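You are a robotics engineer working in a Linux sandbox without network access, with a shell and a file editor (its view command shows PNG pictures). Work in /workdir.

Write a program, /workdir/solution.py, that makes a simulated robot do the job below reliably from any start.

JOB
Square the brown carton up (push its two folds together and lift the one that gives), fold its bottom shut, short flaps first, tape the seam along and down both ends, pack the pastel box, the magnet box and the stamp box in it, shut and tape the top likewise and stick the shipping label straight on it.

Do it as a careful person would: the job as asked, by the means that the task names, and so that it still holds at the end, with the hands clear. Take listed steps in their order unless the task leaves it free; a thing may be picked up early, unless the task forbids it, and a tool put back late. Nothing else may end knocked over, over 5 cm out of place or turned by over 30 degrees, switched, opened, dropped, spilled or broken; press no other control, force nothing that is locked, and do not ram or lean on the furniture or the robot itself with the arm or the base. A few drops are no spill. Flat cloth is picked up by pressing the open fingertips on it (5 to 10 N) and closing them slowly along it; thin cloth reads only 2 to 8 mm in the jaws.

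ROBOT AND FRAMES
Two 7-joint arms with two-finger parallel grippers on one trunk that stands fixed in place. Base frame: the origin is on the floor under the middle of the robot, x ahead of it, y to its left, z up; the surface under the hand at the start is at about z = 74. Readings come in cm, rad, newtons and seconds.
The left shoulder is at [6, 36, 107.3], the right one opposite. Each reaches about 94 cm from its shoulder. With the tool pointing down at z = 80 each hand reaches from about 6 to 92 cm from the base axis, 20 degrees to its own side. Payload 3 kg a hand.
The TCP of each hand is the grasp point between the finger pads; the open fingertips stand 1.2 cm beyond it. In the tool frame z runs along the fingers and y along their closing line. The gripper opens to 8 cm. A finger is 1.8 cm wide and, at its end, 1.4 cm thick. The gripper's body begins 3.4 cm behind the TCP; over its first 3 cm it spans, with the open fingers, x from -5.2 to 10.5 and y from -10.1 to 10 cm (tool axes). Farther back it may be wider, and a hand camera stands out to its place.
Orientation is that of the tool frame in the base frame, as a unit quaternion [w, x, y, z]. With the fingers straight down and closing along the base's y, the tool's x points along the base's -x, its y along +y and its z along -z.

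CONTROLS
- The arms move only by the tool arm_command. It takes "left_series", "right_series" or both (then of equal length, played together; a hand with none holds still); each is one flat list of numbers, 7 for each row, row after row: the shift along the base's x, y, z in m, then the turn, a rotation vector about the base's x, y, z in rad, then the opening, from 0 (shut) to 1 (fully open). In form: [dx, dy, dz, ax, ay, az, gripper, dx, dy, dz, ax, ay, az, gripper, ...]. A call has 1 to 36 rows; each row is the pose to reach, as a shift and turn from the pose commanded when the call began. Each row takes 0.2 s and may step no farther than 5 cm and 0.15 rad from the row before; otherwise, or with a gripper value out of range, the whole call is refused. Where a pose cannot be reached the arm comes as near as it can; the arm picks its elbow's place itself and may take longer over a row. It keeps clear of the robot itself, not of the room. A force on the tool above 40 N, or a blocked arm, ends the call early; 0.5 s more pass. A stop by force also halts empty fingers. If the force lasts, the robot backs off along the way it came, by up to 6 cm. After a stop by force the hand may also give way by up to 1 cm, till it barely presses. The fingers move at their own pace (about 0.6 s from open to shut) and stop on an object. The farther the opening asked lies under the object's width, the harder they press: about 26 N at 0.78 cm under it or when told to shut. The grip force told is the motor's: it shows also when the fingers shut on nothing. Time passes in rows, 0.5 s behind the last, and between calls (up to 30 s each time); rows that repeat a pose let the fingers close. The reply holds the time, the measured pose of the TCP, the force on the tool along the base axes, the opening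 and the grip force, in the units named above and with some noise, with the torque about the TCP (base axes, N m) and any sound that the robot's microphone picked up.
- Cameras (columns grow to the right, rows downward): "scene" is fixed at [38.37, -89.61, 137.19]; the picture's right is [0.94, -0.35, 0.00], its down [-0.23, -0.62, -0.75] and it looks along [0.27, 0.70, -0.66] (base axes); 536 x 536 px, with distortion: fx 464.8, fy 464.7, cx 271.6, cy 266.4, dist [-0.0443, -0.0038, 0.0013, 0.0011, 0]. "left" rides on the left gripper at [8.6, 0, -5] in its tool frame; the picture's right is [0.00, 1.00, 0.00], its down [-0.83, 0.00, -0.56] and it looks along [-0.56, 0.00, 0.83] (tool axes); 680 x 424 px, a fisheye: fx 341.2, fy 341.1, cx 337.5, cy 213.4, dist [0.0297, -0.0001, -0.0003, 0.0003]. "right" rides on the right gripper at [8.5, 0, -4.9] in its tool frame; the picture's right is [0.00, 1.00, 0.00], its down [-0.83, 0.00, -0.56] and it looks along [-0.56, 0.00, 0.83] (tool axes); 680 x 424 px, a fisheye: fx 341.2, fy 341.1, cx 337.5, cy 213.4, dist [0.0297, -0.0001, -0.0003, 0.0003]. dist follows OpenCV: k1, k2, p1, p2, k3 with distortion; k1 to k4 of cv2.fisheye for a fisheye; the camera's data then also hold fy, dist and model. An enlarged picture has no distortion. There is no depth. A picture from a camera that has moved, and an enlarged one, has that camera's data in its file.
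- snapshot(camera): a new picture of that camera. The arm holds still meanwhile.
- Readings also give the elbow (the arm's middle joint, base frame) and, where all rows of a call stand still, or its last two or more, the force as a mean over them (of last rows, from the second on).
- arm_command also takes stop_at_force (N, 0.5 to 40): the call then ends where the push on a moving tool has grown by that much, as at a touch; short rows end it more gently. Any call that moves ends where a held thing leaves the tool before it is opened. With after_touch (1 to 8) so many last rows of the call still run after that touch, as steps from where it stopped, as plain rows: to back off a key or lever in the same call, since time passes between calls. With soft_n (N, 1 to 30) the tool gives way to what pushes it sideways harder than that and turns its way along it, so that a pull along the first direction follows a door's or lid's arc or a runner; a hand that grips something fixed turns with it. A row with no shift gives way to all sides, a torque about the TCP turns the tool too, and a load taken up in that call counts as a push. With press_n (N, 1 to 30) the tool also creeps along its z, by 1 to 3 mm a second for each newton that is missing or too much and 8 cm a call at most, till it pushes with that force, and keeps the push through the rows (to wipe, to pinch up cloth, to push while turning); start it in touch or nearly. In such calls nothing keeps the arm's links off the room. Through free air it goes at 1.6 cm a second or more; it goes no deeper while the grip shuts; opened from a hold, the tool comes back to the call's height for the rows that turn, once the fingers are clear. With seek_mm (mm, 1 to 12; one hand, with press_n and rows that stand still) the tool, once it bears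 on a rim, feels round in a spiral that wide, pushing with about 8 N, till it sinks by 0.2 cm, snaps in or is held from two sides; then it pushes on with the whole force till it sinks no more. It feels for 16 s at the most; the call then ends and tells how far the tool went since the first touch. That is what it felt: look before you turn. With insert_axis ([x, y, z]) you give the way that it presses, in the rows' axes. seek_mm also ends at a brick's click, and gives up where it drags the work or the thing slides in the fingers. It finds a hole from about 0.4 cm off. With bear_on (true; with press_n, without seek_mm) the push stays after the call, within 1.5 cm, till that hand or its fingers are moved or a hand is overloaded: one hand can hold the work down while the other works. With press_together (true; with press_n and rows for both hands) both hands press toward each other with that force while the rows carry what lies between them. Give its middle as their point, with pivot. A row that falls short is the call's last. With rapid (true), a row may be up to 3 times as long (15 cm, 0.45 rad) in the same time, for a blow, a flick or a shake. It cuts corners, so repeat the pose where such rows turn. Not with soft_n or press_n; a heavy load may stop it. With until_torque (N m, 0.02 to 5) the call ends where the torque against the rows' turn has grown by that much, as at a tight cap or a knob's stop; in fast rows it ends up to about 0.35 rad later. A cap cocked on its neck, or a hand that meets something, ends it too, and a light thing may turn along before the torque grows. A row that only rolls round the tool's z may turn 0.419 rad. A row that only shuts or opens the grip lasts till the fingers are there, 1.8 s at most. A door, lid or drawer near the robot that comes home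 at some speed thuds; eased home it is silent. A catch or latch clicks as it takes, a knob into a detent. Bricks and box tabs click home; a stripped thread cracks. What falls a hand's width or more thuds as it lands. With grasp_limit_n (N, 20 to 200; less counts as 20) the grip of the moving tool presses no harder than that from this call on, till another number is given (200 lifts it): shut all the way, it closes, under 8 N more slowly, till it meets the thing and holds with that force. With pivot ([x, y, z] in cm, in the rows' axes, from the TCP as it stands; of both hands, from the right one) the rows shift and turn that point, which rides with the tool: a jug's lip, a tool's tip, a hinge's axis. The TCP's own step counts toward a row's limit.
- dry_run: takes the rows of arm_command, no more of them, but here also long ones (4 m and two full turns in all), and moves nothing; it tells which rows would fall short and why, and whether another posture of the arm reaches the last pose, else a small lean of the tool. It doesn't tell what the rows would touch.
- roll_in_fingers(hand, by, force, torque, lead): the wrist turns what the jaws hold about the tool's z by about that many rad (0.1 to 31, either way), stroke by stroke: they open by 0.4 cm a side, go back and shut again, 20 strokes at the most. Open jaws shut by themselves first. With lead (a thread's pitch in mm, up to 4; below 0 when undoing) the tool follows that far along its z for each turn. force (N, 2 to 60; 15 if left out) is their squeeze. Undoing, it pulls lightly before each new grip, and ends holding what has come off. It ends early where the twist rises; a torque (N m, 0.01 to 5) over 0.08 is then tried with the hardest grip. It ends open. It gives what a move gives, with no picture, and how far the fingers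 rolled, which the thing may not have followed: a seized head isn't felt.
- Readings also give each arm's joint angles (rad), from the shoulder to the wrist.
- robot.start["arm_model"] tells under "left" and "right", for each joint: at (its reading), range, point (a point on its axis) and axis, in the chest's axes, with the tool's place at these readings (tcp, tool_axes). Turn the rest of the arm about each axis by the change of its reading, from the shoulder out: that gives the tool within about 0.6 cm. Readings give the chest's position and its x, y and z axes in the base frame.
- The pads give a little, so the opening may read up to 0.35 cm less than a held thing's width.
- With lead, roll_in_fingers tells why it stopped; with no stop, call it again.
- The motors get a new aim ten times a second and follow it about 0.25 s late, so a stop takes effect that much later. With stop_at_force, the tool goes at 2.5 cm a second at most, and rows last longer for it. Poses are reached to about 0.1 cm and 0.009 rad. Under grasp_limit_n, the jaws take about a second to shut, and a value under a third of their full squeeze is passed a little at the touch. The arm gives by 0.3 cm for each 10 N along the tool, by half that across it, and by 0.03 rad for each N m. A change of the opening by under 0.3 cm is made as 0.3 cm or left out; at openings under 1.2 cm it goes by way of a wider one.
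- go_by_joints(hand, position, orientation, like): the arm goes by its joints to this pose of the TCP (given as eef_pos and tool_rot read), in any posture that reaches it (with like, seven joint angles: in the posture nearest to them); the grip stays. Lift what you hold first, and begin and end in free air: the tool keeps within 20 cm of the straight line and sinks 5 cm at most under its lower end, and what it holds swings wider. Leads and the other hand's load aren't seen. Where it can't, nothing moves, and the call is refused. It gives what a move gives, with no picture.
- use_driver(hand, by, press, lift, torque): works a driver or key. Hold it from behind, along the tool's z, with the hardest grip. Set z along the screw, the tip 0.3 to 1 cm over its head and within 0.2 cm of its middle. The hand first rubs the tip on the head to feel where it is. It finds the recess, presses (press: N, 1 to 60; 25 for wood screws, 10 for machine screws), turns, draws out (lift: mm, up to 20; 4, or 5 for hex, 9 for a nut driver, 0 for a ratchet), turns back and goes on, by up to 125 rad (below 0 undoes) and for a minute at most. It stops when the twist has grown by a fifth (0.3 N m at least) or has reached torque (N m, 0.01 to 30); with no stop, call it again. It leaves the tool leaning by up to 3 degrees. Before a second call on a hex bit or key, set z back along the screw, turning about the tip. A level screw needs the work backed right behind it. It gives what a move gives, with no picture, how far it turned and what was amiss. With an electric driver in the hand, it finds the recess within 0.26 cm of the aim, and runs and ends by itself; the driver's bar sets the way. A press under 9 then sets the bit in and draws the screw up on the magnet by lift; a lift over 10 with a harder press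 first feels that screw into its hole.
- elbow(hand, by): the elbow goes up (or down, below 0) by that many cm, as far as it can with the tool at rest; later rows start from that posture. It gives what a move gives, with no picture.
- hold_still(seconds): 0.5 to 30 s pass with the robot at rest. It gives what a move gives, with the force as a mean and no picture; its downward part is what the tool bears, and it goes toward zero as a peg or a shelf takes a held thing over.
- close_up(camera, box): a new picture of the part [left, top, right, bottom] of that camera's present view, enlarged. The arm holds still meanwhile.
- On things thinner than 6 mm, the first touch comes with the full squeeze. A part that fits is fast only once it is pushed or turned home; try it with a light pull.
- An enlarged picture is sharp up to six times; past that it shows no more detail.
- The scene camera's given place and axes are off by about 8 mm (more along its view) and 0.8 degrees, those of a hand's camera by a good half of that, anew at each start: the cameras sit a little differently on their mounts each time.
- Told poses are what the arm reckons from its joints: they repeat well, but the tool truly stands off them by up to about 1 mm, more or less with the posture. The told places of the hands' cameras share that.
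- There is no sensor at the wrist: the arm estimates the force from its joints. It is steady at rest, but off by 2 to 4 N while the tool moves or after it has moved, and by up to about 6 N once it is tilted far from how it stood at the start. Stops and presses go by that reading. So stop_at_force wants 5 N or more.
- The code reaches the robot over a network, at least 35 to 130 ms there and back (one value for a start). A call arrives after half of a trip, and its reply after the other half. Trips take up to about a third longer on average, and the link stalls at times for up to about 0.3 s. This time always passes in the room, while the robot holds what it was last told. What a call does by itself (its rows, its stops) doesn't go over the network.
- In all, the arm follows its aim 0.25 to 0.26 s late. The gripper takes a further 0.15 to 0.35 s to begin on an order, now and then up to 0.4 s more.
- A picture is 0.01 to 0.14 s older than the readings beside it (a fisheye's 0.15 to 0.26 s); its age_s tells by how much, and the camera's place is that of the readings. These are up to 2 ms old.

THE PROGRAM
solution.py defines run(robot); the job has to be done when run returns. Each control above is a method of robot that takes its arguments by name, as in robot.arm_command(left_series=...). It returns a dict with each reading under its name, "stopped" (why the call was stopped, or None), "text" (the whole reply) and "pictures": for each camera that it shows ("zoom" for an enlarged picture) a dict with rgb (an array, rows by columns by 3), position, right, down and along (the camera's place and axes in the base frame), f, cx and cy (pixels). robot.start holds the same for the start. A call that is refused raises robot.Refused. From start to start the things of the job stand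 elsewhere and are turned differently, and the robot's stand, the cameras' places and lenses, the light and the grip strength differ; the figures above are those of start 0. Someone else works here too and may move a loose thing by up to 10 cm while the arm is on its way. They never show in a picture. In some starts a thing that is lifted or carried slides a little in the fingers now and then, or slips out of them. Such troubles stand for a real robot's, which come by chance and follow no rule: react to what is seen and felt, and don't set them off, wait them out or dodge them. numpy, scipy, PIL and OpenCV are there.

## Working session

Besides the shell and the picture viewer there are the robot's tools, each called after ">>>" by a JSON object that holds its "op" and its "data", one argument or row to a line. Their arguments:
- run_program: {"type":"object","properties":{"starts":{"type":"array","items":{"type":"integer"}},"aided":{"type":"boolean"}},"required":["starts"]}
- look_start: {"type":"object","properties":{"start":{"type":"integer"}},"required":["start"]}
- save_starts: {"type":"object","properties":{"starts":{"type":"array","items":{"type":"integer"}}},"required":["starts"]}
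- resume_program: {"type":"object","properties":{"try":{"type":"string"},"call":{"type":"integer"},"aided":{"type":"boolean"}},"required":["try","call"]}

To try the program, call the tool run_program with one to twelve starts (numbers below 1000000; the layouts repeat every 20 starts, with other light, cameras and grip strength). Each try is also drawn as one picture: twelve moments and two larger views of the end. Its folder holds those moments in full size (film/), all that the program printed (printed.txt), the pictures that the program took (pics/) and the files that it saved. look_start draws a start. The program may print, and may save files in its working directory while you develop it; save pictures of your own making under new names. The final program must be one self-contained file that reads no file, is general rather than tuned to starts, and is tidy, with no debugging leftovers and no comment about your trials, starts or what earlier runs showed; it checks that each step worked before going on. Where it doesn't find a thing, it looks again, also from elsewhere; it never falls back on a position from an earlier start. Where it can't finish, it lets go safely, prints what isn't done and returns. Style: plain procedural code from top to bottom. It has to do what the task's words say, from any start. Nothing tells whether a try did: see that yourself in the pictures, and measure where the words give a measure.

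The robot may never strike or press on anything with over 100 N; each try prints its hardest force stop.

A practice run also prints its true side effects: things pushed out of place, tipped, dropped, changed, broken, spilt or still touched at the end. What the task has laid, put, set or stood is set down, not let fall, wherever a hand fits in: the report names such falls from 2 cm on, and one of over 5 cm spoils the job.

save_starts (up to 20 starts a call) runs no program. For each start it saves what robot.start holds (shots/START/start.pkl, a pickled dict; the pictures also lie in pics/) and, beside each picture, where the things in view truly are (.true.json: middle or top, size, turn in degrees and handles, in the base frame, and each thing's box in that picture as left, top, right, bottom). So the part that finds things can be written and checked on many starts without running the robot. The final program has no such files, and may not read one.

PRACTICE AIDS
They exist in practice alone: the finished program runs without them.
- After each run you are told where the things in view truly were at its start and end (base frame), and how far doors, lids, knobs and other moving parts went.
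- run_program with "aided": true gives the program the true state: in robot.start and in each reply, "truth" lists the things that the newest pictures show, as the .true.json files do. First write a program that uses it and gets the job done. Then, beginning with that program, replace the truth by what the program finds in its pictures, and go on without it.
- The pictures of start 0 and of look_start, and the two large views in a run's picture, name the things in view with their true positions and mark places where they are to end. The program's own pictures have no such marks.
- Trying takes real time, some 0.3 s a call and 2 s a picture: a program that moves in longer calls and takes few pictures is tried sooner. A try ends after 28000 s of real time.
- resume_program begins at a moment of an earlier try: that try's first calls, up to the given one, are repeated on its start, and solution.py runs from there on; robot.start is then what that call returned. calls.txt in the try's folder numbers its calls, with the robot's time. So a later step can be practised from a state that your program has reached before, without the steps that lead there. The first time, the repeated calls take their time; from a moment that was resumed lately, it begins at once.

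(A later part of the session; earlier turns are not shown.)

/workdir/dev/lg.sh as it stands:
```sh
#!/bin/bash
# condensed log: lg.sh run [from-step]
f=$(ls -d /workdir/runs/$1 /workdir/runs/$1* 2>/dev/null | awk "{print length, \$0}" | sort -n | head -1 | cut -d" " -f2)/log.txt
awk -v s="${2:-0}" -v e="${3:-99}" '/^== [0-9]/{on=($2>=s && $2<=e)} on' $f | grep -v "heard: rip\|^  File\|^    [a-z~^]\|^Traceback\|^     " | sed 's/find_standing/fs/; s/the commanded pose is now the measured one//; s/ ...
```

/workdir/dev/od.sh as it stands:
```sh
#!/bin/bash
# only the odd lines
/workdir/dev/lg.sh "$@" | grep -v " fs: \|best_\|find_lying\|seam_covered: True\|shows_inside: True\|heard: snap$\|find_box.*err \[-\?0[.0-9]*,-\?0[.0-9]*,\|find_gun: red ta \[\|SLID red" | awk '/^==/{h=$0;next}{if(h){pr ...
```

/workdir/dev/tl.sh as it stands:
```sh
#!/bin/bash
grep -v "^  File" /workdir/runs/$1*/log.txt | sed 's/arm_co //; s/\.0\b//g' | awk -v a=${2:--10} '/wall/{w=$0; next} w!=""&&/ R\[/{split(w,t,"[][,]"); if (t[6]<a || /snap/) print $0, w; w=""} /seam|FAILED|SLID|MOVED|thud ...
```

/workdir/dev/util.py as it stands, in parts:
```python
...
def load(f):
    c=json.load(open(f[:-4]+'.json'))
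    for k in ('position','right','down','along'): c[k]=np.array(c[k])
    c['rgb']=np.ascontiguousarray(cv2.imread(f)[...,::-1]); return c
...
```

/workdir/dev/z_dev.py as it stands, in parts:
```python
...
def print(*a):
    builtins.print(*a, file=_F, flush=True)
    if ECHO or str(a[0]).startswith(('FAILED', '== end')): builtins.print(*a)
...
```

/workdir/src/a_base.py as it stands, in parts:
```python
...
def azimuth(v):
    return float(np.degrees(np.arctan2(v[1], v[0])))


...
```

```bash
cd /workdir; for s in 120 121 122 123 126 108 109 131 137 118 116; do echo "--- $s: $(grep "tape_shows" runs/091_start$s/log.txt | sed 's/.*True/T/; s/.*False/F/' | tr -d '\n')"; W=200 dev/od.sh 091_start$s | grep -v "roller\[\|tape_shows\|label_hangs\|find_label\|find_sheet\|^== end" | awk '/^==/{h=$3;next}{print h": "$0}' | sed 's/  */ /g; s/arm_co //' | cut -c1-185 | head -14; done; echo; cut -c1-170 runs/091_start105/log.txt | tail -22
```

```text
--- 120: TTTTTT
first: #52 MOVED stamp box [58.4,-8.4,75.8]>[58.6,-7.2,75.8] yaw 36>32 tilt 0
open_top: #301 MOVED pastel box [48.6,-7,75.3]>[48.7,-4.5,75.3] yaw 79>79 tilt 0
pack: #361 SLID pastel box [-0.4,-0,1.4]>[-0.6,-0,1.8] yaw -23 tilt 0
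tape_top: #466 MOVED pastel box [54.1,-30.2,75.7]>[55.8,-27.1,75.7] yaw -23>-72 tilt 0
tape_top: #466 MOVED magnet box [54.3,-30.2,78.6]>[55.9,-27.2,78.6] yaw 157>107 tilt 0
tape_top: #466 MOVED stamp box [54.4,-30.2,82]>[55.9,-27.3,82] yaw 158>109 tilt 0
stick_label: #568 MOVED pastel box [55.8,-27.1,75.7]>[56.1,-25.1,75.7] yaw -72>-90 tilt 0
stick_label: #568 MOVED magnet box [55.9,-27.2,78.6]>[56.1,-25.3,78.5] yaw 107>90 tilt 0
stick_label: #568 MOVED stamp box [55.9,-27.3,82]>[56.1,-25.4,81.9] yaw 109>91 tilt 0
stick_label: #589 MOVED shipping l [72,2.5,81.5]>[72.1,2.6,82.1] yaw -90>-90 tilt 0
stick_label: #591 MOVED shipping l [72.1,2.6,82.1]>[71.6,2.6,83.7] yaw -90>-90 tilt 36
stick_label: #602 MOVED shipping l [56.5,-21.7,85.6]>[56.1,-21.7,84.5] yaw -91>-91 tilt 1
--- 121: TTTTTT
first: #52 MOVED stamp box [64.9,4,75.8]>[65.2,4.7,75.8] yaw -136>-142 tilt 0
open_top: #300 MOVED magnet box [55.1,3.6,75.6]>[55.3,5.5,75.6] yaw 3>3 tilt 0
pack: #352 SLID pastel box [-0.3,-0.1,1.4]>[-0.4,0.1,1.9] yaw 145 tilt 0
tape_top: #457 MOVED pastel box [56.6,-22.8,75.7]>[56.5,-23,75.7] yaw 145>108 tilt 0
tape_top: #457 MOVED magnet box [56.5,-22.9,78.6]>[56.4,-23.1,78.6] yaw 145>109 tilt 0
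tape_top: #457 MOVED stamp box [56.5,-22.8,82]>[56.4,-22.9,82] yaw 144>108 tilt 0
stick_label: #557 MOVED pastel box [56.5,-23,75.7]>[56.5,-23.3,75.6] yaw 108>91 tilt 0
stick_label: #557 MOVED magnet box [56.4,-23.1,78.6]>[56.3,-23.3,78.5] yaw 109>91 tilt 0
stick_label: #557 MOVED stamp box [56.4,-22.9,82]>[56.4,-23.2,81.9] yaw 108>90 tilt 0
stick_label: #578 MOVED shipping l [71.9,20.2,81.5]>[71.9,20.3,82.1] yaw -59>-59 tilt 0
stick_label: #580 MOVED shipping l [71.9,20.3,82.1]>[72.2,20.4,82.6] yaw -59>-59 tilt 0
stick_label: #591 MOVED shipping l [56.4,-19.7,85.7]>[55.9,-19.7,84.5] yaw -90>-90 tilt 0
--- 122: TTTTTT
open_top: #277 L[52.6,-16.7,92.8]F[0,-2,2]w8.0R[72.5,-29.3,90.8]F[0,0,-2]w8 right hand OOR: row 2 (row 2: the arm is stretched; short by 2 cm and 0 rad)
open_top: #278 L[52.5,-16.6,107.8]F[-1,-2,0]w8.0R[68.5,-29.7,109.1]F[1,1,-2]w8 left hand OOR: row 5 (row 5: joint 5, 6 at its end ; short by 1.2 cm and 0.017 rad)
open_top: #300 MOVED pastel box [56.4,0.9,75.3]>[63.3,3.7,75.3] yaw -178>-178 tilt 0
open_top: #315 MOVED stamp box [80.7,-0.2,75.8]>[79.1,2.6,75.8] yaw 51>51 tilt 0
open_top: #345 L[67.9,-14.3,101]F[0,1,2]w8.0R[57.3,-31.8,102.1]F[1,-1,-1]w8 left hand OOR: row 1 (row 1: the arm is stretched; short by 1.1 cm and 0 rad)
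pack: #371 SLID pastel box [-0.3,0,1.4]>[-0.4,-0.1,1.9] yaw -33 tilt 0
tape_top: #480 MOVED pastel box [62.9,-23.3,75.7]>[61.6,-23,75.7] yaw -33>-72 tilt 0
tape_top: #480 MOVED magnet box [62.9,-23.3,78.6]>[61.6,-23,78.6] yaw -33>-71 tilt 0
tape_top: #480 MOVED stamp box [62.8,-23.3,82]>[61.5,-22.9,82] yaw -33>-72 tilt 0
stick_label: #584 MOVED pastel box [61.6,-23,75.7]>[61.2,-23.2,75.6] yaw -72>-90 tilt 0
stick_label: #584 MOVED magnet box [61.6,-23,78.6]>[61.2,-23.2,78.5] yaw -71>-89 tilt 0
stick_label: #584 MOVED stamp box [61.5,-22.9,82]>[61.2,-23,81.9] yaw -72>-90 tilt 0
stick_label: #605 MOVED shipping l [78.7,15.3,81.5]>[78.8,15.3,82.2] yaw -106>-106 tilt 0
stick_label: #607 MOVED shipping l [78.8,15.3,82.2]>[78.8,15.3,82.7] yaw -106>-106 tilt 0
--- 123: TTTTTT
open_top: #314 MOVED pastel box [57.1,16.8,75.3]>[54.5,18.5,75.3] yaw 81>82 tilt 0
open_top: #330 MOVED magnet box [59.1,1,75.6]>[59.2,3.8,75.6] yaw 179>178 tilt 0
open_top: #340 REFUSED go_by_joints it found no way there; nothing moved
open_top: #340 REFUSED go_by_joints it found no way there; nothing moved
open_top: #351 MOVED stamp box [70.8,-4.2,75.8]>[71.2,-4.2,75.8] yaw 145>144 tilt 0
open_top: #351 R[71.9,-4.1,78.8]F[-4,-1,0]w1.6 stopped in row 3 (right hand): the force on the tool passed its limit at 40 N 
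pack: #406 SLID pastel box [-0.3,-0,1.4]>[-0.4,-0,1.9] yaw 146 tilt 0
pack: #464 MOVED stamp box [71.2,-4.2,75.8]>[73.1,-4.1,75.8] yaw 144>134 tilt 0
tape_top: #543 MOVED pastel box [57.9,-24.3,75.7]>[57.2,-23.7,75.7] yaw 146>109 tilt 0
tape_top: #543 MOVED magnet box [58,-24.3,78.6]>[57.2,-23.8,78.6] yaw 145>108 tilt 0
tape_top: #543 MOVED stamp box [57.9,-24.3,82]>[57.1,-23.7,82] yaw 146>110 tilt 0
stick_label: #645 MOVED pastel box [57.2,-23.7,75.7]>[57.2,-23.9,75.6] yaw 109>91 tilt 0
stick_label: #645 MOVED magnet box [57.2,-23.8,78.6]>[57.2,-24,78.5] yaw 108>91 tilt 0
stick_label: #645 MOVED stamp box [57.1,-23.7,82]>[57.2,-23.9,81.9] yaw 110>92 tilt 0
--- 126: TTTTTT
first: #54 MOVED shipping l [59.5,16.8,81.5]>[59.3,17.2,81.5] yaw -89>-92 tilt 0
pack: #336 SLID pastel box [-0.3,-0,1.4]>[-0.5,0,1.8] yaw 141 tilt 0
tape_top: #440 MOVED pastel box [54.7,-24.3,75.7]>[54.1,-23.6,75.7] yaw 141>113 tilt 0
tape_top: #440 MOVED magnet box [54.6,-24.4,78.6]>[54,-23.7,78.6] yaw 141>112 tilt 0
tape_top: #440 MOVED stamp box [54.7,-24.3,82]>[54.1,-23.6,82] yaw 141>112 tilt 0
stick_label: #540 MOVED pastel box [54.1,-23.6,75.7]>[54.1,-23.9,75.6] yaw 113>91 tilt 0
stick_label: #540 MOVED magnet box [54,-23.7,78.6]>[54,-23.9,78.5] yaw 112>90 tilt 0
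stick_label: #540 MOVED stamp box [54.1,-23.6,82]>[54.1,-23.9,81.9] yaw 112>90 tilt 0
stick_label: #561 MOVED shipping l [59.3,17.2,81.5]>[59.4,17.2,82.1] yaw -92>-92 tilt 0
stick_label: #563 MOVED shipping l [59.4,17.2,82.1]>[59.6,17.2,82.6] yaw -92>-92 tilt 0
stick_label: #574 MOVED shipping l [54.3,-20.2,85.6]>[54,-20.2,84.5] yaw -89>-89 tilt 0
--- 108: TTTTTT
open_top: #304 L[45.1,-22.6,96.4]F[-1,2,-2]w8.0R[66,-33.7,96.9]F[-2,0,2]w8 left hand OOR: row 3 (row 3: the arm would meet the other arm; short by 0.5 cm and 0 rad)
open_top: #305 L[45.1,-22.6,96.7]F[-1,1,-1]w8.0R[66,-33.8,100.9]F[-2,-1,2]w8 left hand OOR: row 1 (row 1: the arm would meet the other arm; short by 3.6 cm and 0 rad)
open_top: #328 MOVED magnet box [82.3,-2.8,75.6]>[77.4,-3,75.6] yaw -77>-84 tilt 0
pack: #379 SLID pastel box [-0.3,0,1.4]>[-0.4,-0,1.9] yaw 152 tilt 0
pack: #404 SLID magnet box [-0.4,-0.1,1.8]>[-0.5,-0,2.3] yaw -28 tilt 0
pack: #427 L[66.1,-4.8,80.8]F[0,-1,2]w3.5 stopped in row 3 (left hand): the held thing left the tool; 
tape_top: #508 MOVED pastel box [55.6,-28.1,75.7]>[55.8,-26.4,75.7] yaw 151>108 tilt 0
tape_top: #508 MOVED magnet box [55.6,-28.1,78.6]>[55.7,-26.4,78.6] yaw -28>-72 tilt 0
tape_top: #508 MOVED stamp box [55.5,-28.1,82]>[55.7,-26.3,82] yaw 151>108 tilt 0
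stick_label: #611 MOVED pastel box [55.8,-26.4,75.7]>[55.7,-24.5,75.6] yaw 108>90 tilt 0
stick_label: #611 MOVED magnet box [55.7,-26.4,78.6]>[55.6,-24.4,78.5] yaw -72>-90 tilt 0
stick_label: #611 MOVED stamp box [55.7,-26.3,82]>[55.6,-24.3,81.9] yaw 108>90 tilt 0
stick_label: #632 MOVED shipping l [68.6,13.4,81.5]>[68.7,13.4,82.1] yaw -100>-100 tilt 0
stick_label: #634 MOVED shipping l [68.7,13.4,82.1]>[68.9,13.4,82.6] yaw -100>-100 tilt 0
--- 109: TTTTTT
open_top: #340 MOVED stamp box [52.5,6.2,75.8]>[53.3,3.7,75.8] yaw -83>-88 tilt 0
open_top: #340 L[53.2,3,78.8]F[-1,0,2]w1.6 stopped in row 8 (left hand): the force on the tool passed its limit at 40 N 
pack: #394 SLID pastel box [-0.2,-0.1,1.5]>[-0.3,-0.1,1.9] yaw 142 tilt 0
pack: #416 SLID magnet box [-0.3,0,1.6]>[-0.3,-0.1,1.9] yaw -38 tilt 0
tape_top: #496 MOVED pastel box [55.6,-23.3,75.7]>[55.3,-23.6,75.7] yaw 142>115 tilt 0
tape_top: #496 MOVED magnet box [55.5,-23.3,78.6]>[55.2,-23.5,78.6] yaw -38>-65 tilt 0
tape_top: #496 MOVED stamp box [55.5,-23.3,82]>[55.2,-23.5,82] yaw 142>116 tilt 0
stick_label: #597 MOVED pastel box [55.3,-23.6,75.7]>[55.3,-23.8,75.6] yaw 115>91 tilt 0
stick_label: #597 MOVED magnet box [55.2,-23.5,78.6]>[55.2,-23.6,78.5] yaw -65>-89 tilt 0
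stick_label: #597 MOVED stamp box [55.2,-23.5,82]>[55.3,-23.6,81.9] yaw 116>92 tilt 0
stick_label: #618 MOVED shipping l [63.8,10.7,81.5]>[63.9,10.7,82.1] yaw -97>-97 tilt 0
stick_label: #620 MOVED shipping l [63.9,10.7,82.1]>[63.5,10.7,83.7] yaw -97>-97 tilt 36
stick_label: #631 MOVED shipping l [55.5,-20,85.6]>[54.9,-19.9,84.5] yaw -89>-88 tilt 1
--- 131: TTTTTT
pack: #366 SLID pastel box [-0.3,0,1.4]>[-0.4,0.1,1.9] yaw 142 tilt 0
tape_top: #470 MOVED pastel box [50.4,-19.9,75.7]>[50.2,-20.4,75.7] yaw 142>125 tilt 0
tape_top: #470 MOVED magnet box [50.5,-20,78.6]>[50.3,-20.5,78.6] yaw 142>125 tilt 0
tape_top: #470 MOVED stamp box [50.4,-19.9,82]>[50.2,-20.3,82] yaw 142>125 tilt 0
stick_label: #569 MOVED pastel box [50.2,-20.4,75.7]>[51.3,-22.2,75.6] yaw 125>91 tilt 0
stick_label: #569 MOVED magnet box [50.3,-20.5,78.6]>[51.3,-22.2,78.5] yaw 125>91 tilt 0
stick_label: #569 MOVED stamp box [50.2,-20.3,82]>[51.3,-22.1,81.9] yaw 125>91 tilt 0
stick_label: #591 MOVED shipping l [54.9,23.4,81.5]>[55,23.4,82.1] yaw -70>-70 tilt 0
stick_label: #593 MOVED shipping l [55,23.4,82.1]>[55.2,23.5,82.6] yaw -70>-70 tilt 0
stick_label: #604 MOVED shipping l [51.6,-18.4,85.6]>[51.2,-18.4,84.5] yaw -90>-90 tilt 0
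--- 137: TTTTTT
tape_bottom: #214 L[76.2,-2.5,109]F[0,0,0]w8.0R[45.9,-40.6,108.9]F[0,0,-1]w8 left hand OOR: row 1 (row 1: the arm is stretched; short by 0.7 cm and 0 rad)
open_top: #269 L[49.4,-22.7,98]F[-3,1,-2]w8.0R[70.6,-32.8,98]F[0,3,-1]w8 right hand OOR: row 1 (row 1: the arm is stretched; short by 2.1 cm and 0 rad) | stopped in row 1 (left hand): t
open_top: #291 MOVED pastel box [60.7,10,75.3]>[51.9,9.9,75.3] yaw -90>-90 tilt 0
open_top: #307 MOVED magnet box [57.4,-4.8,75.6]>[55.9,-2.4,75.6] yaw 146>146 tilt 0
open_top: #323 L[68,-3,78.8]F[-1,2,1]w1.6 stopped in row 2 (left hand): the force on the tool passed its limit at 40 N 
pack: #376 SLID pastel box [-0.3,0.1,1.4]>[-0.4,-0,1.8] yaw 153 tilt 0
pack: #433 MOVED stamp box [67.8,-2.8,75.8]>[68.2,-3.1,75.8] yaw -30>-31 tilt 0
pack: #433 L[68.6,-3.3,78.8]F[-1,1,1]w1.6 stopped in row 3 (left hand): the force on the tool passed its limit at 40 N 
pack: #450 MOVED stamp box [68.2,-3.1,75.8]>[68.9,-3.5,75.8] yaw -31>-31 tilt 0
pack: #450 L[69.4,-3.7,78.8]F[-3,1,2]w1.6 stopped in row 4 (left hand): the force on the tool passed its limit at 40 N 
tape_top: #531 MOVED pastel box [60.4,-28,75.7]>[60.6,-25.3,75.7] yaw 153>109 tilt 0
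tape_top: #531 MOVED magnet box [60.4,-28,78.6]>[60.6,-25.3,78.6] yaw 153>109 tilt 0
tape_top: #531 MOVED stamp box [60.3,-28,82]>[60.6,-25.2,82] yaw 153>109 tilt 0
stick_label: #633 MOVED pastel box [60.6,-25.3,75.7]>[60.7,-24.5,75.6] yaw 109>91 tilt 0
--- 118: TTTTTT
pack: #338 SLID pastel box [-0.3,0,1.5]>[-0.5,0,1.9] yaw 147 tilt 0
tape_top: #443 MOVED magnet box [57.7,-18.1,78.6]>[57.5,-20.7,78.6] yaw -33>-71 tilt 0
tape_top: #443 MOVED stamp box [57.6,-18.1,82]>[57.5,-20.6,82] yaw -32>-70 tilt 0
stick_label: #545 MOVED magnet box [57.5,-20.7,78.6]>[57.5,-21.9,78.5] yaw -71>-89 tilt 0
stick_label: #545 MOVED stamp box [57.5,-20.6,82]>[57.5,-21.9,81.9] yaw -70>-88 tilt 0
stick_label: #567 MOVED shipping l [72.7,21.8,81.5]>[72.8,21.8,82.1] yaw -55>-55 tilt 0
stick_label: #569 MOVED shipping l [72.8,21.8,82.1]>[73,22,82.6] yaw -55>-55 tilt 0
stick_label: #580 MOVED shipping l [57.7,-18.4,85.6]>[57.1,-18.3,84.5] yaw -89>-89 tilt 0
--- 116: TTTTTT
first: #72 MOVED shipping l [60.1,10.9,81.5]>[60.2,11.7,81.5] yaw -96>-99 tilt 0
first: #73 MOVED shipping l [60.2,11.7,81.5]>[60.6,13.4,81.5] yaw -99>-104 tilt 0
first: #73 MOVED label feed [62.7,10.7,77.7]>[63.1,12.7,77.7] yaw -96>-104 tilt 0
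pack: #358 SLID pastel box [-0.3,-0.1,1.4]>[-0.4,0.2,1.8] yaw 142 tilt 0
tape_top: #462 MOVED pastel box [52.7,-24.1,75.7]>[51.7,-22.5,75.7] yaw 142>112 tilt 0
tape_top: #462 MOVED magnet box [52.7,-24.1,78.6]>[51.7,-22.6,78.6] yaw -39>-68 tilt 0
tape_top: #462 MOVED stamp box [52.6,-24.1,82]>[51.6,-22.5,82] yaw -39>-68 tilt 0
stick_label: #562 MOVED pastel box [51.7,-22.5,75.7]>[52.9,-23.5,75.6] yaw 112>90 tilt 0
stick_label: #562 MOVED magnet box [51.7,-22.6,78.6]>[52.9,-23.5,78.5] yaw -68>-90 tilt 0
stick_label: #562 MOVED stamp box [51.6,-22.5,82]>[52.9,-23.4,81.9] yaw -68>-90 tilt 0
stick_label: #583 MOVED shipping l [60.6,13.4,81.5]>[60.7,13.3,82.1] yaw -104>-104 tilt 0
stick_label: #585 MOVED shipping l [60.7,13.3,82.1]>[60.2,13.4,83.7] yaw -104>-104 tilt 36
stick_label: #595 MOVED shipping l [53.1,-19.8,85.6]>[52.8,-19.8,84.5] yaw -89>-89 tilt 1

   #38 SLID red tape g [-4.4,1.7,1.3]>[-2.2,-0.0,6.3] yaw 34.0 tilt 89
   #44 SLID red tape g [-2.2,-0.0,6.3]>[-2.5,0.0,6.1] yaw 34.0 tilt 90
   #48 close_  3.31 times; it has an f, cx and cy of its own
([34.2, -26.7, 79.0], 34.0, 90)
  #56 find_gun: red ta [34.4,-26.0,35.8,2.0] err [0.2,0.7,1.8] z79.0 tilt90
  #62 find_gun: red ta [35.0,-25.9,33.2,2.0] err [0.8,0.8,-0.8] z79.0 tilt90
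   #71 SLID red tape g [4.7,-0.3,4.3]>[4.8,0.9,4.8] yaw 20.0 tilt 46
   #72 MOVED red tape g [47.4,-54.2,78.7]>[47.0,-52.9,76.9] yaw 20>25 tilt 0
  #77 find_gun: red ta [46.9,-52.6,24.4,1.0] err [-0.1,0.3,-0.6] z76.9 tilt0
  #96 find_gun: red ta [47.9,-49.6,10.9,1.0] err [0.0,0.5,0.9] z76.9 tilt0
   #97 close_  3.29 times; it has an f, cx and cy of its own
([47.9, -50.1, 76.9], 10.0, 0)
FAILED at call 97 first <run_path>.Failed: experiment over x1(); raise Failed('experiment over')
Traceback (most recent call last):
  File "solution.py", line 1930, in dev_run
    step()
    ~~~~^^
  File "solution.py", line 1992, in first
    x1(); raise Failed('experiment over')
          ^^^^^^^^^^^^^^^^^^^^^^^^^^^^^^^
<run_path>.Failed: experiment over
```

```bash
cd /workdir; sed -n '/^def draw_box_clear/,/^def fold_top/p' src/f_steps.py; for s in 137:305:326 109:325:345 123:335:356; do IFS=: read a b c <<<$s; echo "-- $a"; awk -v a=$b -v b=$c '{n=$1; sub("#","",n); if(n+0>=a && n+0<=b) print}' runs/091_start$a/log.txt | cut -c1-170; done; grep "#269" runs/091_start137/log.txt
```

```text
def draw_box_clear(name, flaps):
    """Draws a box over the table if it is awkward to take where it lies; tells whether it did."""
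    B, (start, size) = site(*S['carton']), S['boxes'][name]
    blocks, carton = obstacles(name) + carton_blocks(B, flaps), carton_blocks(B)

    def room(A):
        balls = outline_balls(A, size[:2] / 2, (1,))
        return (3 * crowding(balls, blocks, 1.2) + 3 * max(0.0, S['table'][0] + 1.5 - balls[:, 0].min()) ** 2
                + 3 * max(0.0, balls[:, 1].max() + 1.5 - S['table'][2]) ** 2)

    def ease(q):
        return -(box_grasp(name, q, carton)[0] + sum(room(site(*(start + (q - start) * t))) for t in (0.33, 0.67, 1))
                 + 0.01 * np.hypot(*(q - start)[:2]) ** 2 + 0.001 * (q[2] - start[2]) ** 2)

    here = box_grasp(name, start, carton)[0]
    if here < 2:
        return False
    tries = [start + V(r * cos(a), r * sin(a), 0) for r in (4, 9) for a in range(0, 360, 45)]
    goal = climb(ease, max(tries, key=ease), V(2, 2, 15), 2)[0]
    if box_grasp(name, goal, carton)[0] > here - 1:
        return False
    drag(drag_path(start, goal, room), blocks, size[2], ALL_ROUND, 1.6, 7)
    S['boxes'][name] = goal, size
    return True


def look_for_box(name, pictures=()):
    S['boxes'][name] = search(lambda seen: find_box(seen, name), 'the ' + name, pictures)


def open_top():
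    """Slides the carton to where it is packed, makes room about it and bends its flaps out of the way."""
    B, flaps = slide_carton(packing_burden, 60, TOP_UP, S['flaps'], OPEN_WALLS)
    S['caution'] = 1.7
    for name in 2 * list(BOXES):
        if box_grasp(name, S['boxes'][name][0], carton_blocks(B))[0] > 2:
            look_for_box(name)
            draw_box_clear(name, flaps)
    for _ in range(3):
        B, _, flaps = look_at_carton(TOP_UP, flaps)
        if max(flaps[:2]) < -45:
            S['flaps'] = flaps
            return
        crease(splay_long_ways(B), 2)
        crease(splay_short_ways(B), 0.5)
        flaps = SPLAYED
    raise Failed('the long flaps did not stay bent out')


def take_box(name):
    """Looks at a box from close by and lifts it; tells whether it is in the fingers."""
    place, size = S['boxes'][name]
    carton = carton_blocks(site(*S['carton']), S['flaps'])
    way = box_grasp(name, place, carton)[1]
    hover({'left': [way[:2] + (8,)], 'right': home_ways(*(S['carton'][:2] - V(0, 5)))['right']})
    go('left', raised(way, 19)[:2])
    found = find_box([snap('left')], name, place)
    if found is None or np.hypot(*(found[0] - place)[:2]) > 2:
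        return False
    S['boxes'][name] = found
    way = box_grasp(name, found[0], carton)[1]
    go('left', raised(way, 4))
    if go('left', way, stop_at_force=8):
        grip('left', 0)
        if np.abs(width('left') - size[1:] + 0.1).min() < 0.5 and shift('left', Z * 3, step=1):
            return True
    grip('left', way[2])
    S['caution'] += 0.5
    return False


def lower_box(p, R):
    """Lowers the left hand's box toward a pose till it rests."""
    go('left', (V(*p[:2], TABLE + 15.5), R), step=2.5)
    for _ in range(2):
        if width('left') > 2 and go('left', (p, R), step=1, stop_at_force=8):
            return


def put_box(name):
    """Sets the held box down in the carton, in its middle if there is room, or else where it was."""
    size, source = S['boxes'][name][1], raised(aim('left'), -3.2)
    highest = TABLE + 10.1 + width('left') - size[1] + 0.3
    place = find_standing([snap('right')], S['carton'], TOP_UP, S['flaps'])[0][:3]
    if np.hypot(*(place - S['carton'])[:2]) > 0.8 or abs(place[2] - S['carton'][2]) > 3:
        S['carton'] = place
    for p, R in [packing_way(site(*S['carton']), x)[:2] for x in (0, 6, -6)] + [source]:
        if width('left') > 2 and carry('left', p, R):
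            lower_box(p, R)
            if pos('left')[2] < highest:
                break
    need(width('left') < 2 or pos('left')[2] < highest, 'the %s could not be carried' % name)
    grip('left', width('left') + 1.2)
    go('left', (V(*aim('left')[0][:2], CARRYING),), step=2.5)


def pack():
    for name in BOXES:
        for _ in range(8):
            if not draw_box_clear(name, S['flaps']) and take_box(name):
                put_box(name)
                B, _, S['flaps'] = look_at_carton(TOP_UP, S['flaps'])
                if shows_inside(S['pictures'], B, name):
                    break
            look_for_box(name)
        else:
            raise Failed('the %s could not be packed' % name)
        del S['boxes'][name]
        S['caution'] = 1.7


def fold_top():
-- 137
   #307 MOVED magnet box [57.4,-4.8,75.6]>[55.9,-2.4,75.6] yaw 146>146 tilt 0
  #316 find_box: stamp  [67.8,-2.8,148.0] err [-0.0,0.0,-2.0] z75.8 tilt0
   #323 arm_co L[68.0,-3.0,78.8]F[-1,2,1]w1.6 stopped in row 2 (left hand): the force on the tool passed its limit at 40 N 
-- 109
  #325 find_standing: [55.2,-23.2,52.4][90.0,3.0,2.0,2.0,-2.0] fill 0.99 err [0.0,0.2,0.1] b:?,?,94,? t:1,1,0,-0 th88,
  #333 find_box: stamp  [52.4,6.2,97.2] err [-0.1,0.0,0.2] z75.8 tilt0
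   #340 MOVED stamp box [52.5,6.2,75.8]>[53.3,3.7,75.8] yaw -83>-88 tilt 0
   #340 arm_co L[53.2,3.0,78.8]F[-1,0,2]w1.6 stopped in row 8 (left hand): the force on the tool passed its limit at 40 N 
-- 123
  #339 find_box: stamp  [71.0,-4.2,145.0] err [0.2,-0.0,0.0] z75.8 tilt0
   #340 REFUSED go_by_joints it found no way there; nothing moved
   #340 REFUSED go_by_joints it found no way there; nothing moved
   #351 MOVED stamp box [70.8,-4.2,75.8]>[71.2,-4.2,75.8] yaw 145>144 tilt 0
   #351 arm_co R[71.9,-4.1,78.8]F[-4,-1,0]w1.6 stopped in row 3 (right hand): the force on the tool passed its limit at 40 N 
   #269 arm_co L[49.4,-22.7,98.0]F[-3,1,-2]w8.0R[70.6,-32.8,98.0]F[0,3,-1]w8.0 right hand OOR: row 1 (row 1: the arm is stretched; short by 2.1 cm and 0.0 rad) | stopped in row 1 (left hand): the arm was blocked (arm near the other arm); the commanded pose is now the measured one
```

```bash
cd /workdir; sed -n '/^def hand_balls/,/^def burden/p' src/d_clear.py; sed -n '/^def obstacles/,/^def /p' src/d_clear.py;  sed -n '/^def box_grips/,/^def /p;/^def box_way/,/^def /p' src/e_ways.py; grep -n "^def " src/e_ways.py | awk '{print $2}' | tr '\n' ' '
```

```text
def hand_balls(p, R, opening):
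    """A hand as balls (x, y, z, radius); the first four are its fingers."""
    fingers = [(0, s * (opening / 2 + out), z, r) for s in (1, -1) for out, z, r in ((0.7, 0.3, 1.0), (1.3, -2, 1.6))]
    balls = np.vstack([fingers, BODY_BALLS])
    return np.column_stack([to_base((p, R), balls[:, :3]), balls[:, 3]])


def arm_balls(elbow, wrist):
    return V(*[(*(wrist + (elbow - wrist) * t), 6.0) for t in (0, 0.2, 0.4, 0.6, 0.8, 1)])


def obstacles(*leave_out):
    """What stands about, as blocks (frame, low corner, high corner)."""
    card, gun, label = (site(*S[name]) for name in ('card', 'gun', 'label'))
    things = {'card': [((card[0], card[1] @ rot(Y, CARD_LEAN)), (0, -21, 0), (8, 21, 31))],
              'trunk': [(site(0, 0, 0), (-8, -25, 26), (8, 25, 45)), (site(0, 0, 0), (-3, -3, -70), (3, 3, 26))],
              'gun': [(gun, (-15.4, -2.9, 0), (-2, -0.7, 4.5)), (gun, (-3.5, -4.6, 0), (9.2, 6.3, 5.8)),
                      (gun, (9, -6.3, 0), (15.4, 0, 5.8))],
              'label': [(label, (-3.4, -6, 0), (8.6, 6, LABEL_HEIGHT)), (label, (-5.7, -3.8, 7), (0, 3.8, LABEL_HEIGHT))]}
    for name, (place, size) in S['boxes'].items():
        things[name] = [(site(*place), (-size[0] / 2, -size[1] / 2, 0), (size[0] / 2, size[1] / 2, size[2]))]
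    return [part for name, parts in things.items() if name not in leave_out for part in parts]


def carton_blocks(B, flaps=SPLAYED):
    """The carton with its top open, as blocks."""
    blocks = [(B, (*-HALF, 0), (*HALF, TOP_UP))]
    for yaw, out, half, flap in zip((90, -90, 0, 180), HALF[[1, 1, 0, 0]], HALF[[0, 0, 1, 1]], flaps):
        hinge = to_base(B, rot(Z, yaw) @ V(out, 0, TOP_UP - 0.4))
        blocks.append(((hinge, B[1] @ rot(Z, yaw) @ rot(Y, -flap)), (-0.3, -half, 0), (0.3, half, FLAP)))
    return blocks


def crowding(balls, blocks, margin):
    """Grows as balls come nearer to blocks than the margin."""
    total = 0.0
    for B, low, high in blocks:
        local = to_frame(B, balls[:, :3])
        out = np.maximum(V(*low) - local, local - V(*high))
        gap = (np.linalg.norm(np.maximum(out, 0), axis=1) + np.minimum(out.max(1), 0) - balls[:, 3]).min()
        total += max(0.0, margin - gap) ** 2
    return total


def burden(ways, blocks, margin=2.0):
def obstacles(*leave_out):
    """What stands about, as blocks (frame, low corner, high corner)."""
    card, gun, label = (site(*S[name]) for name in ('card', 'gun', 'label'))
    things = {'card': [((card[0], card[1] @ rot(Y, CARD_LEAN)), (0, -21, 0), (8, 21, 31))],
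              'trunk': [(site(0, 0, 0), (-8, -25, 26), (8, 25, 45)), (site(0, 0, 0), (-3, -3, -70), (3, 3, 26))],
              'gun': [(gun, (-15.4, -2.9, 0), (-2, -0.7, 4.5)), (gun, (-3.5, -4.6, 0), (9.2, 6.3, 5.8)),
                      (gun, (9, -6.3, 0), (15.4, 0, 5.8))],
              'label': [(label, (-3.4, -6, 0), (8.6, 6, LABEL_HEIGHT)), (label, (-5.7, -3.8, 7), (0, 3.8, LABEL_HEIGHT))]}
    for name, (place, size) in S['boxes'].items():
        things[name] = [(site(*place), (-size[0] / 2, -size[1] / 2, 0), (size[0] / 2, size[1] / 2, size[2]))]
    return [part for name, parts in things.items() if name not in leave_out for part in parts]


def carton_blocks(B, flaps=SPLAYED):
pair(ways_of): sideways(s, fold_ways(F, pinch_way(B, stand_up_ways(F, short_flap_ways(B, flap_way(B, splay_ways(B, splay_long_ways(B): splay_short_ways(B): raise_long_ways(B, shut_long_ways(B, press_way(B, hold_way(B, steady_way(B, wall_way(B, tumble_way(B, tumble_ways(B, box_grip(along, packing_way(B, gun_frame(B, gun_way(G, end_ways(B, turning_way(x, label_grip(dip): peel_ways(L): laying_ways(B): home_ways(x, every(ways, room_burden(B, walls_burden(B, opening_burden(F): standing_burden(F, folding_burden(B): taping_burden(B, tumbling_burden(B): box_grasp(name, packing_burden(B): labelling_burden(B): straying(q, best_place(burden_at, slide_path(start, best_slide(burden_at, 
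```

```bash
cd /workdir/dev; cat > e8.py <<'E'
exec(open('h.py').read())
for run,ns in (('091_start137',(319,320,321,322,323)),('091_start109',(337,338,339,340)),('091_start123',(348,349,350,351))):
    st=pickle.load(open(f'/workdir/runs/{run}/states.pkl','rb')); h='right' if '123' in run else 'left'
    for n in ns:
        s=pickle.loads(st[n]); p,R=s['aim'][h]; print(run[-3:],n,np.round(p,2),np.round(R[:,2],2),round(azimuth(R[:,1])),np.round(s['boxes']['stamp box'][0],1),s['boxes']['stamp box'][1])
    s=pickle.loads(st[ns[-1]+2]); print('   goal',np.round(s['boxes']['stamp box'][0],1))
E
python3 e8.py; grep -n "^== 1" ../runs/091_start137/log.txt
```

```text
137 319 [67.75 -2.78 83.6 ] [ 0.  0. -1.] -32 [ 67.8  -2.8 148. ] [6.6 4.6 3.6]
137 320 [67.75 -2.78 79.6 ] [ 0.  0. -1.] -32 [ 67.8  -2.8 148. ] [6.6 4.6 3.6]
137 321 [67.75 -2.78 78.7 ] [ 0.  0. -1.] -32 [ 67.8  -2.8 148. ] [6.6 4.6 3.6]
137 322 [67.75 -2.78 78.6 ] [ 0.  0. -1.] -32 [ 67.8  -2.8 148. ] [6.6 4.6 3.6]
137 323 [68.   -3.01 78.83] [-0.  0. -1.] -33 [ 67.8  -2.8 148. ] [6.6 4.6 3.6]
   goal [ 71.6  -5.6 140.5]
109 337 [52.44  6.22 79.6 ] [ 0.  0. -1.] -83 [52.4  6.2 97.2] [6.6 4.6 3.6]
109 338 [52.44  6.22 78.7 ] [ 0.  0. -1.] -83 [52.4  6.2 97.2] [6.6 4.6 3.6]
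109 339 [52.44  6.22 78.6 ] [ 0.  0. -1.] -83 [52.4  6.2 97.2] [6.6 4.6 3.6]
109 340 [53.24  3.02 78.81] [-0. -0. -1.] -89 [52.4  6.2 97.2] [6.6 4.6 3.6]
   goal [53.4  2.2 89.8]
123 348 [71.   -4.25 78.7 ] [ 0.  0. -1.] 10 [ 71.   -4.2 145. ] [6.6 4.6 3.6]
123 349 [71.   -4.25 78.54] [ 0.  0. -1.] 10 [ 71.   -4.2 145. ] [6.6 4.6 3.6]
123 350 [71.   -4.25 78.45] [ 0.  0. -1.] 10 [ 71.   -4.2 145. ] [6.6 4.6 3.6]
123 351 [71.93 -4.06 78.77] [-0. -0. -1.] 9 [ 71.   -4.2 145. ] [6.6 4.6 3.6]
   goal [ 76.   -3.2 137.5]
7:== 1 first at call 23 t=26
101:== 10 tape_top at call 523 t=880
141:== 11 stick_label at call 624 t=1042
```

```bash
cd /workdir; ls; ls dev; wc -l src/*; cat dev/final.sh; cat dev/b.sh; ls runs | tail -15
```

```text
__pycache__
dev
pics
runs
shots
solution.py
src
start0
b.sh
c_find.bak
cal.pkl
e1.py
e10.py
e11.py
e12.py
e13.py
e14.py
e15.py
e16.py
e17.py
e18.py
e19.py
e2.py
e20.py
e21.py
e22.py
e23.py
e24.py
e25.py
e26.py
e27.py
e28.py
e29.py
e3.py
e30.py
e31.py
e32.py
e33.py
e34.py
e35.py
e4.py
e5.py
e6.py
e7.py
e8.py
e9.py
ed.py
fallback_081.py
final.sh
h.py
k1.py
k2.py
k3.py
k4.py
k5.py
k6.py
kin.py
lay.py
lay2.py
layouts.pkl
lg.sh
lib.py
mk.sh
mont.py
od.sh
ov.py
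p1.py
s1.py
sites.pkl
sm.py
steps.py
t.py
t1.py
t2.py
t3.py
tl.sh
tp.py
util.py
v1.py
v2.py
v3.py
v4.py
v5.py
v6.py
v7.py
v8.py
v9.py
w1.py
w2.py
w3.py
w4.py
w5.py
x.py
z_dev.py
  286 src/a_base.py
  249 src/b_see.py
  205 src/c_find.py
   77 src/d_clear.py
  315 src/e_ways.py
  693 src/f_steps.py
   16 src/z_run.py
 1841 total
#!/bin/bash
cd /workdir; cat src/[a-z]_*.py > solution.py; python3 -m py_compile solution.py && python3 -m pyflakes solution.py 2>/dev/null | head; wc -l solution.py
#!/bin/bash
# usage: b.sh 'python body of run(robot)' [extra file]
cd /workdir; cat src/[a-y]_*.py dev/z_dev.py $2 > solution.py; printf 'def run(robot):\n    global VERBOSE, QUIET, ECHO\n    %s\n' "$1" >> solution.py; python3 -m py_compile solution.py && python3 -m pyflakes solution.py 2>/dev/null | head
088_start118
089_start109
090_start109
091_start105
091_start108
091_start109
091_start116
091_start118
091_start120
091_start121
091_start122
091_start123
091_start126
091_start131
091_start137
```

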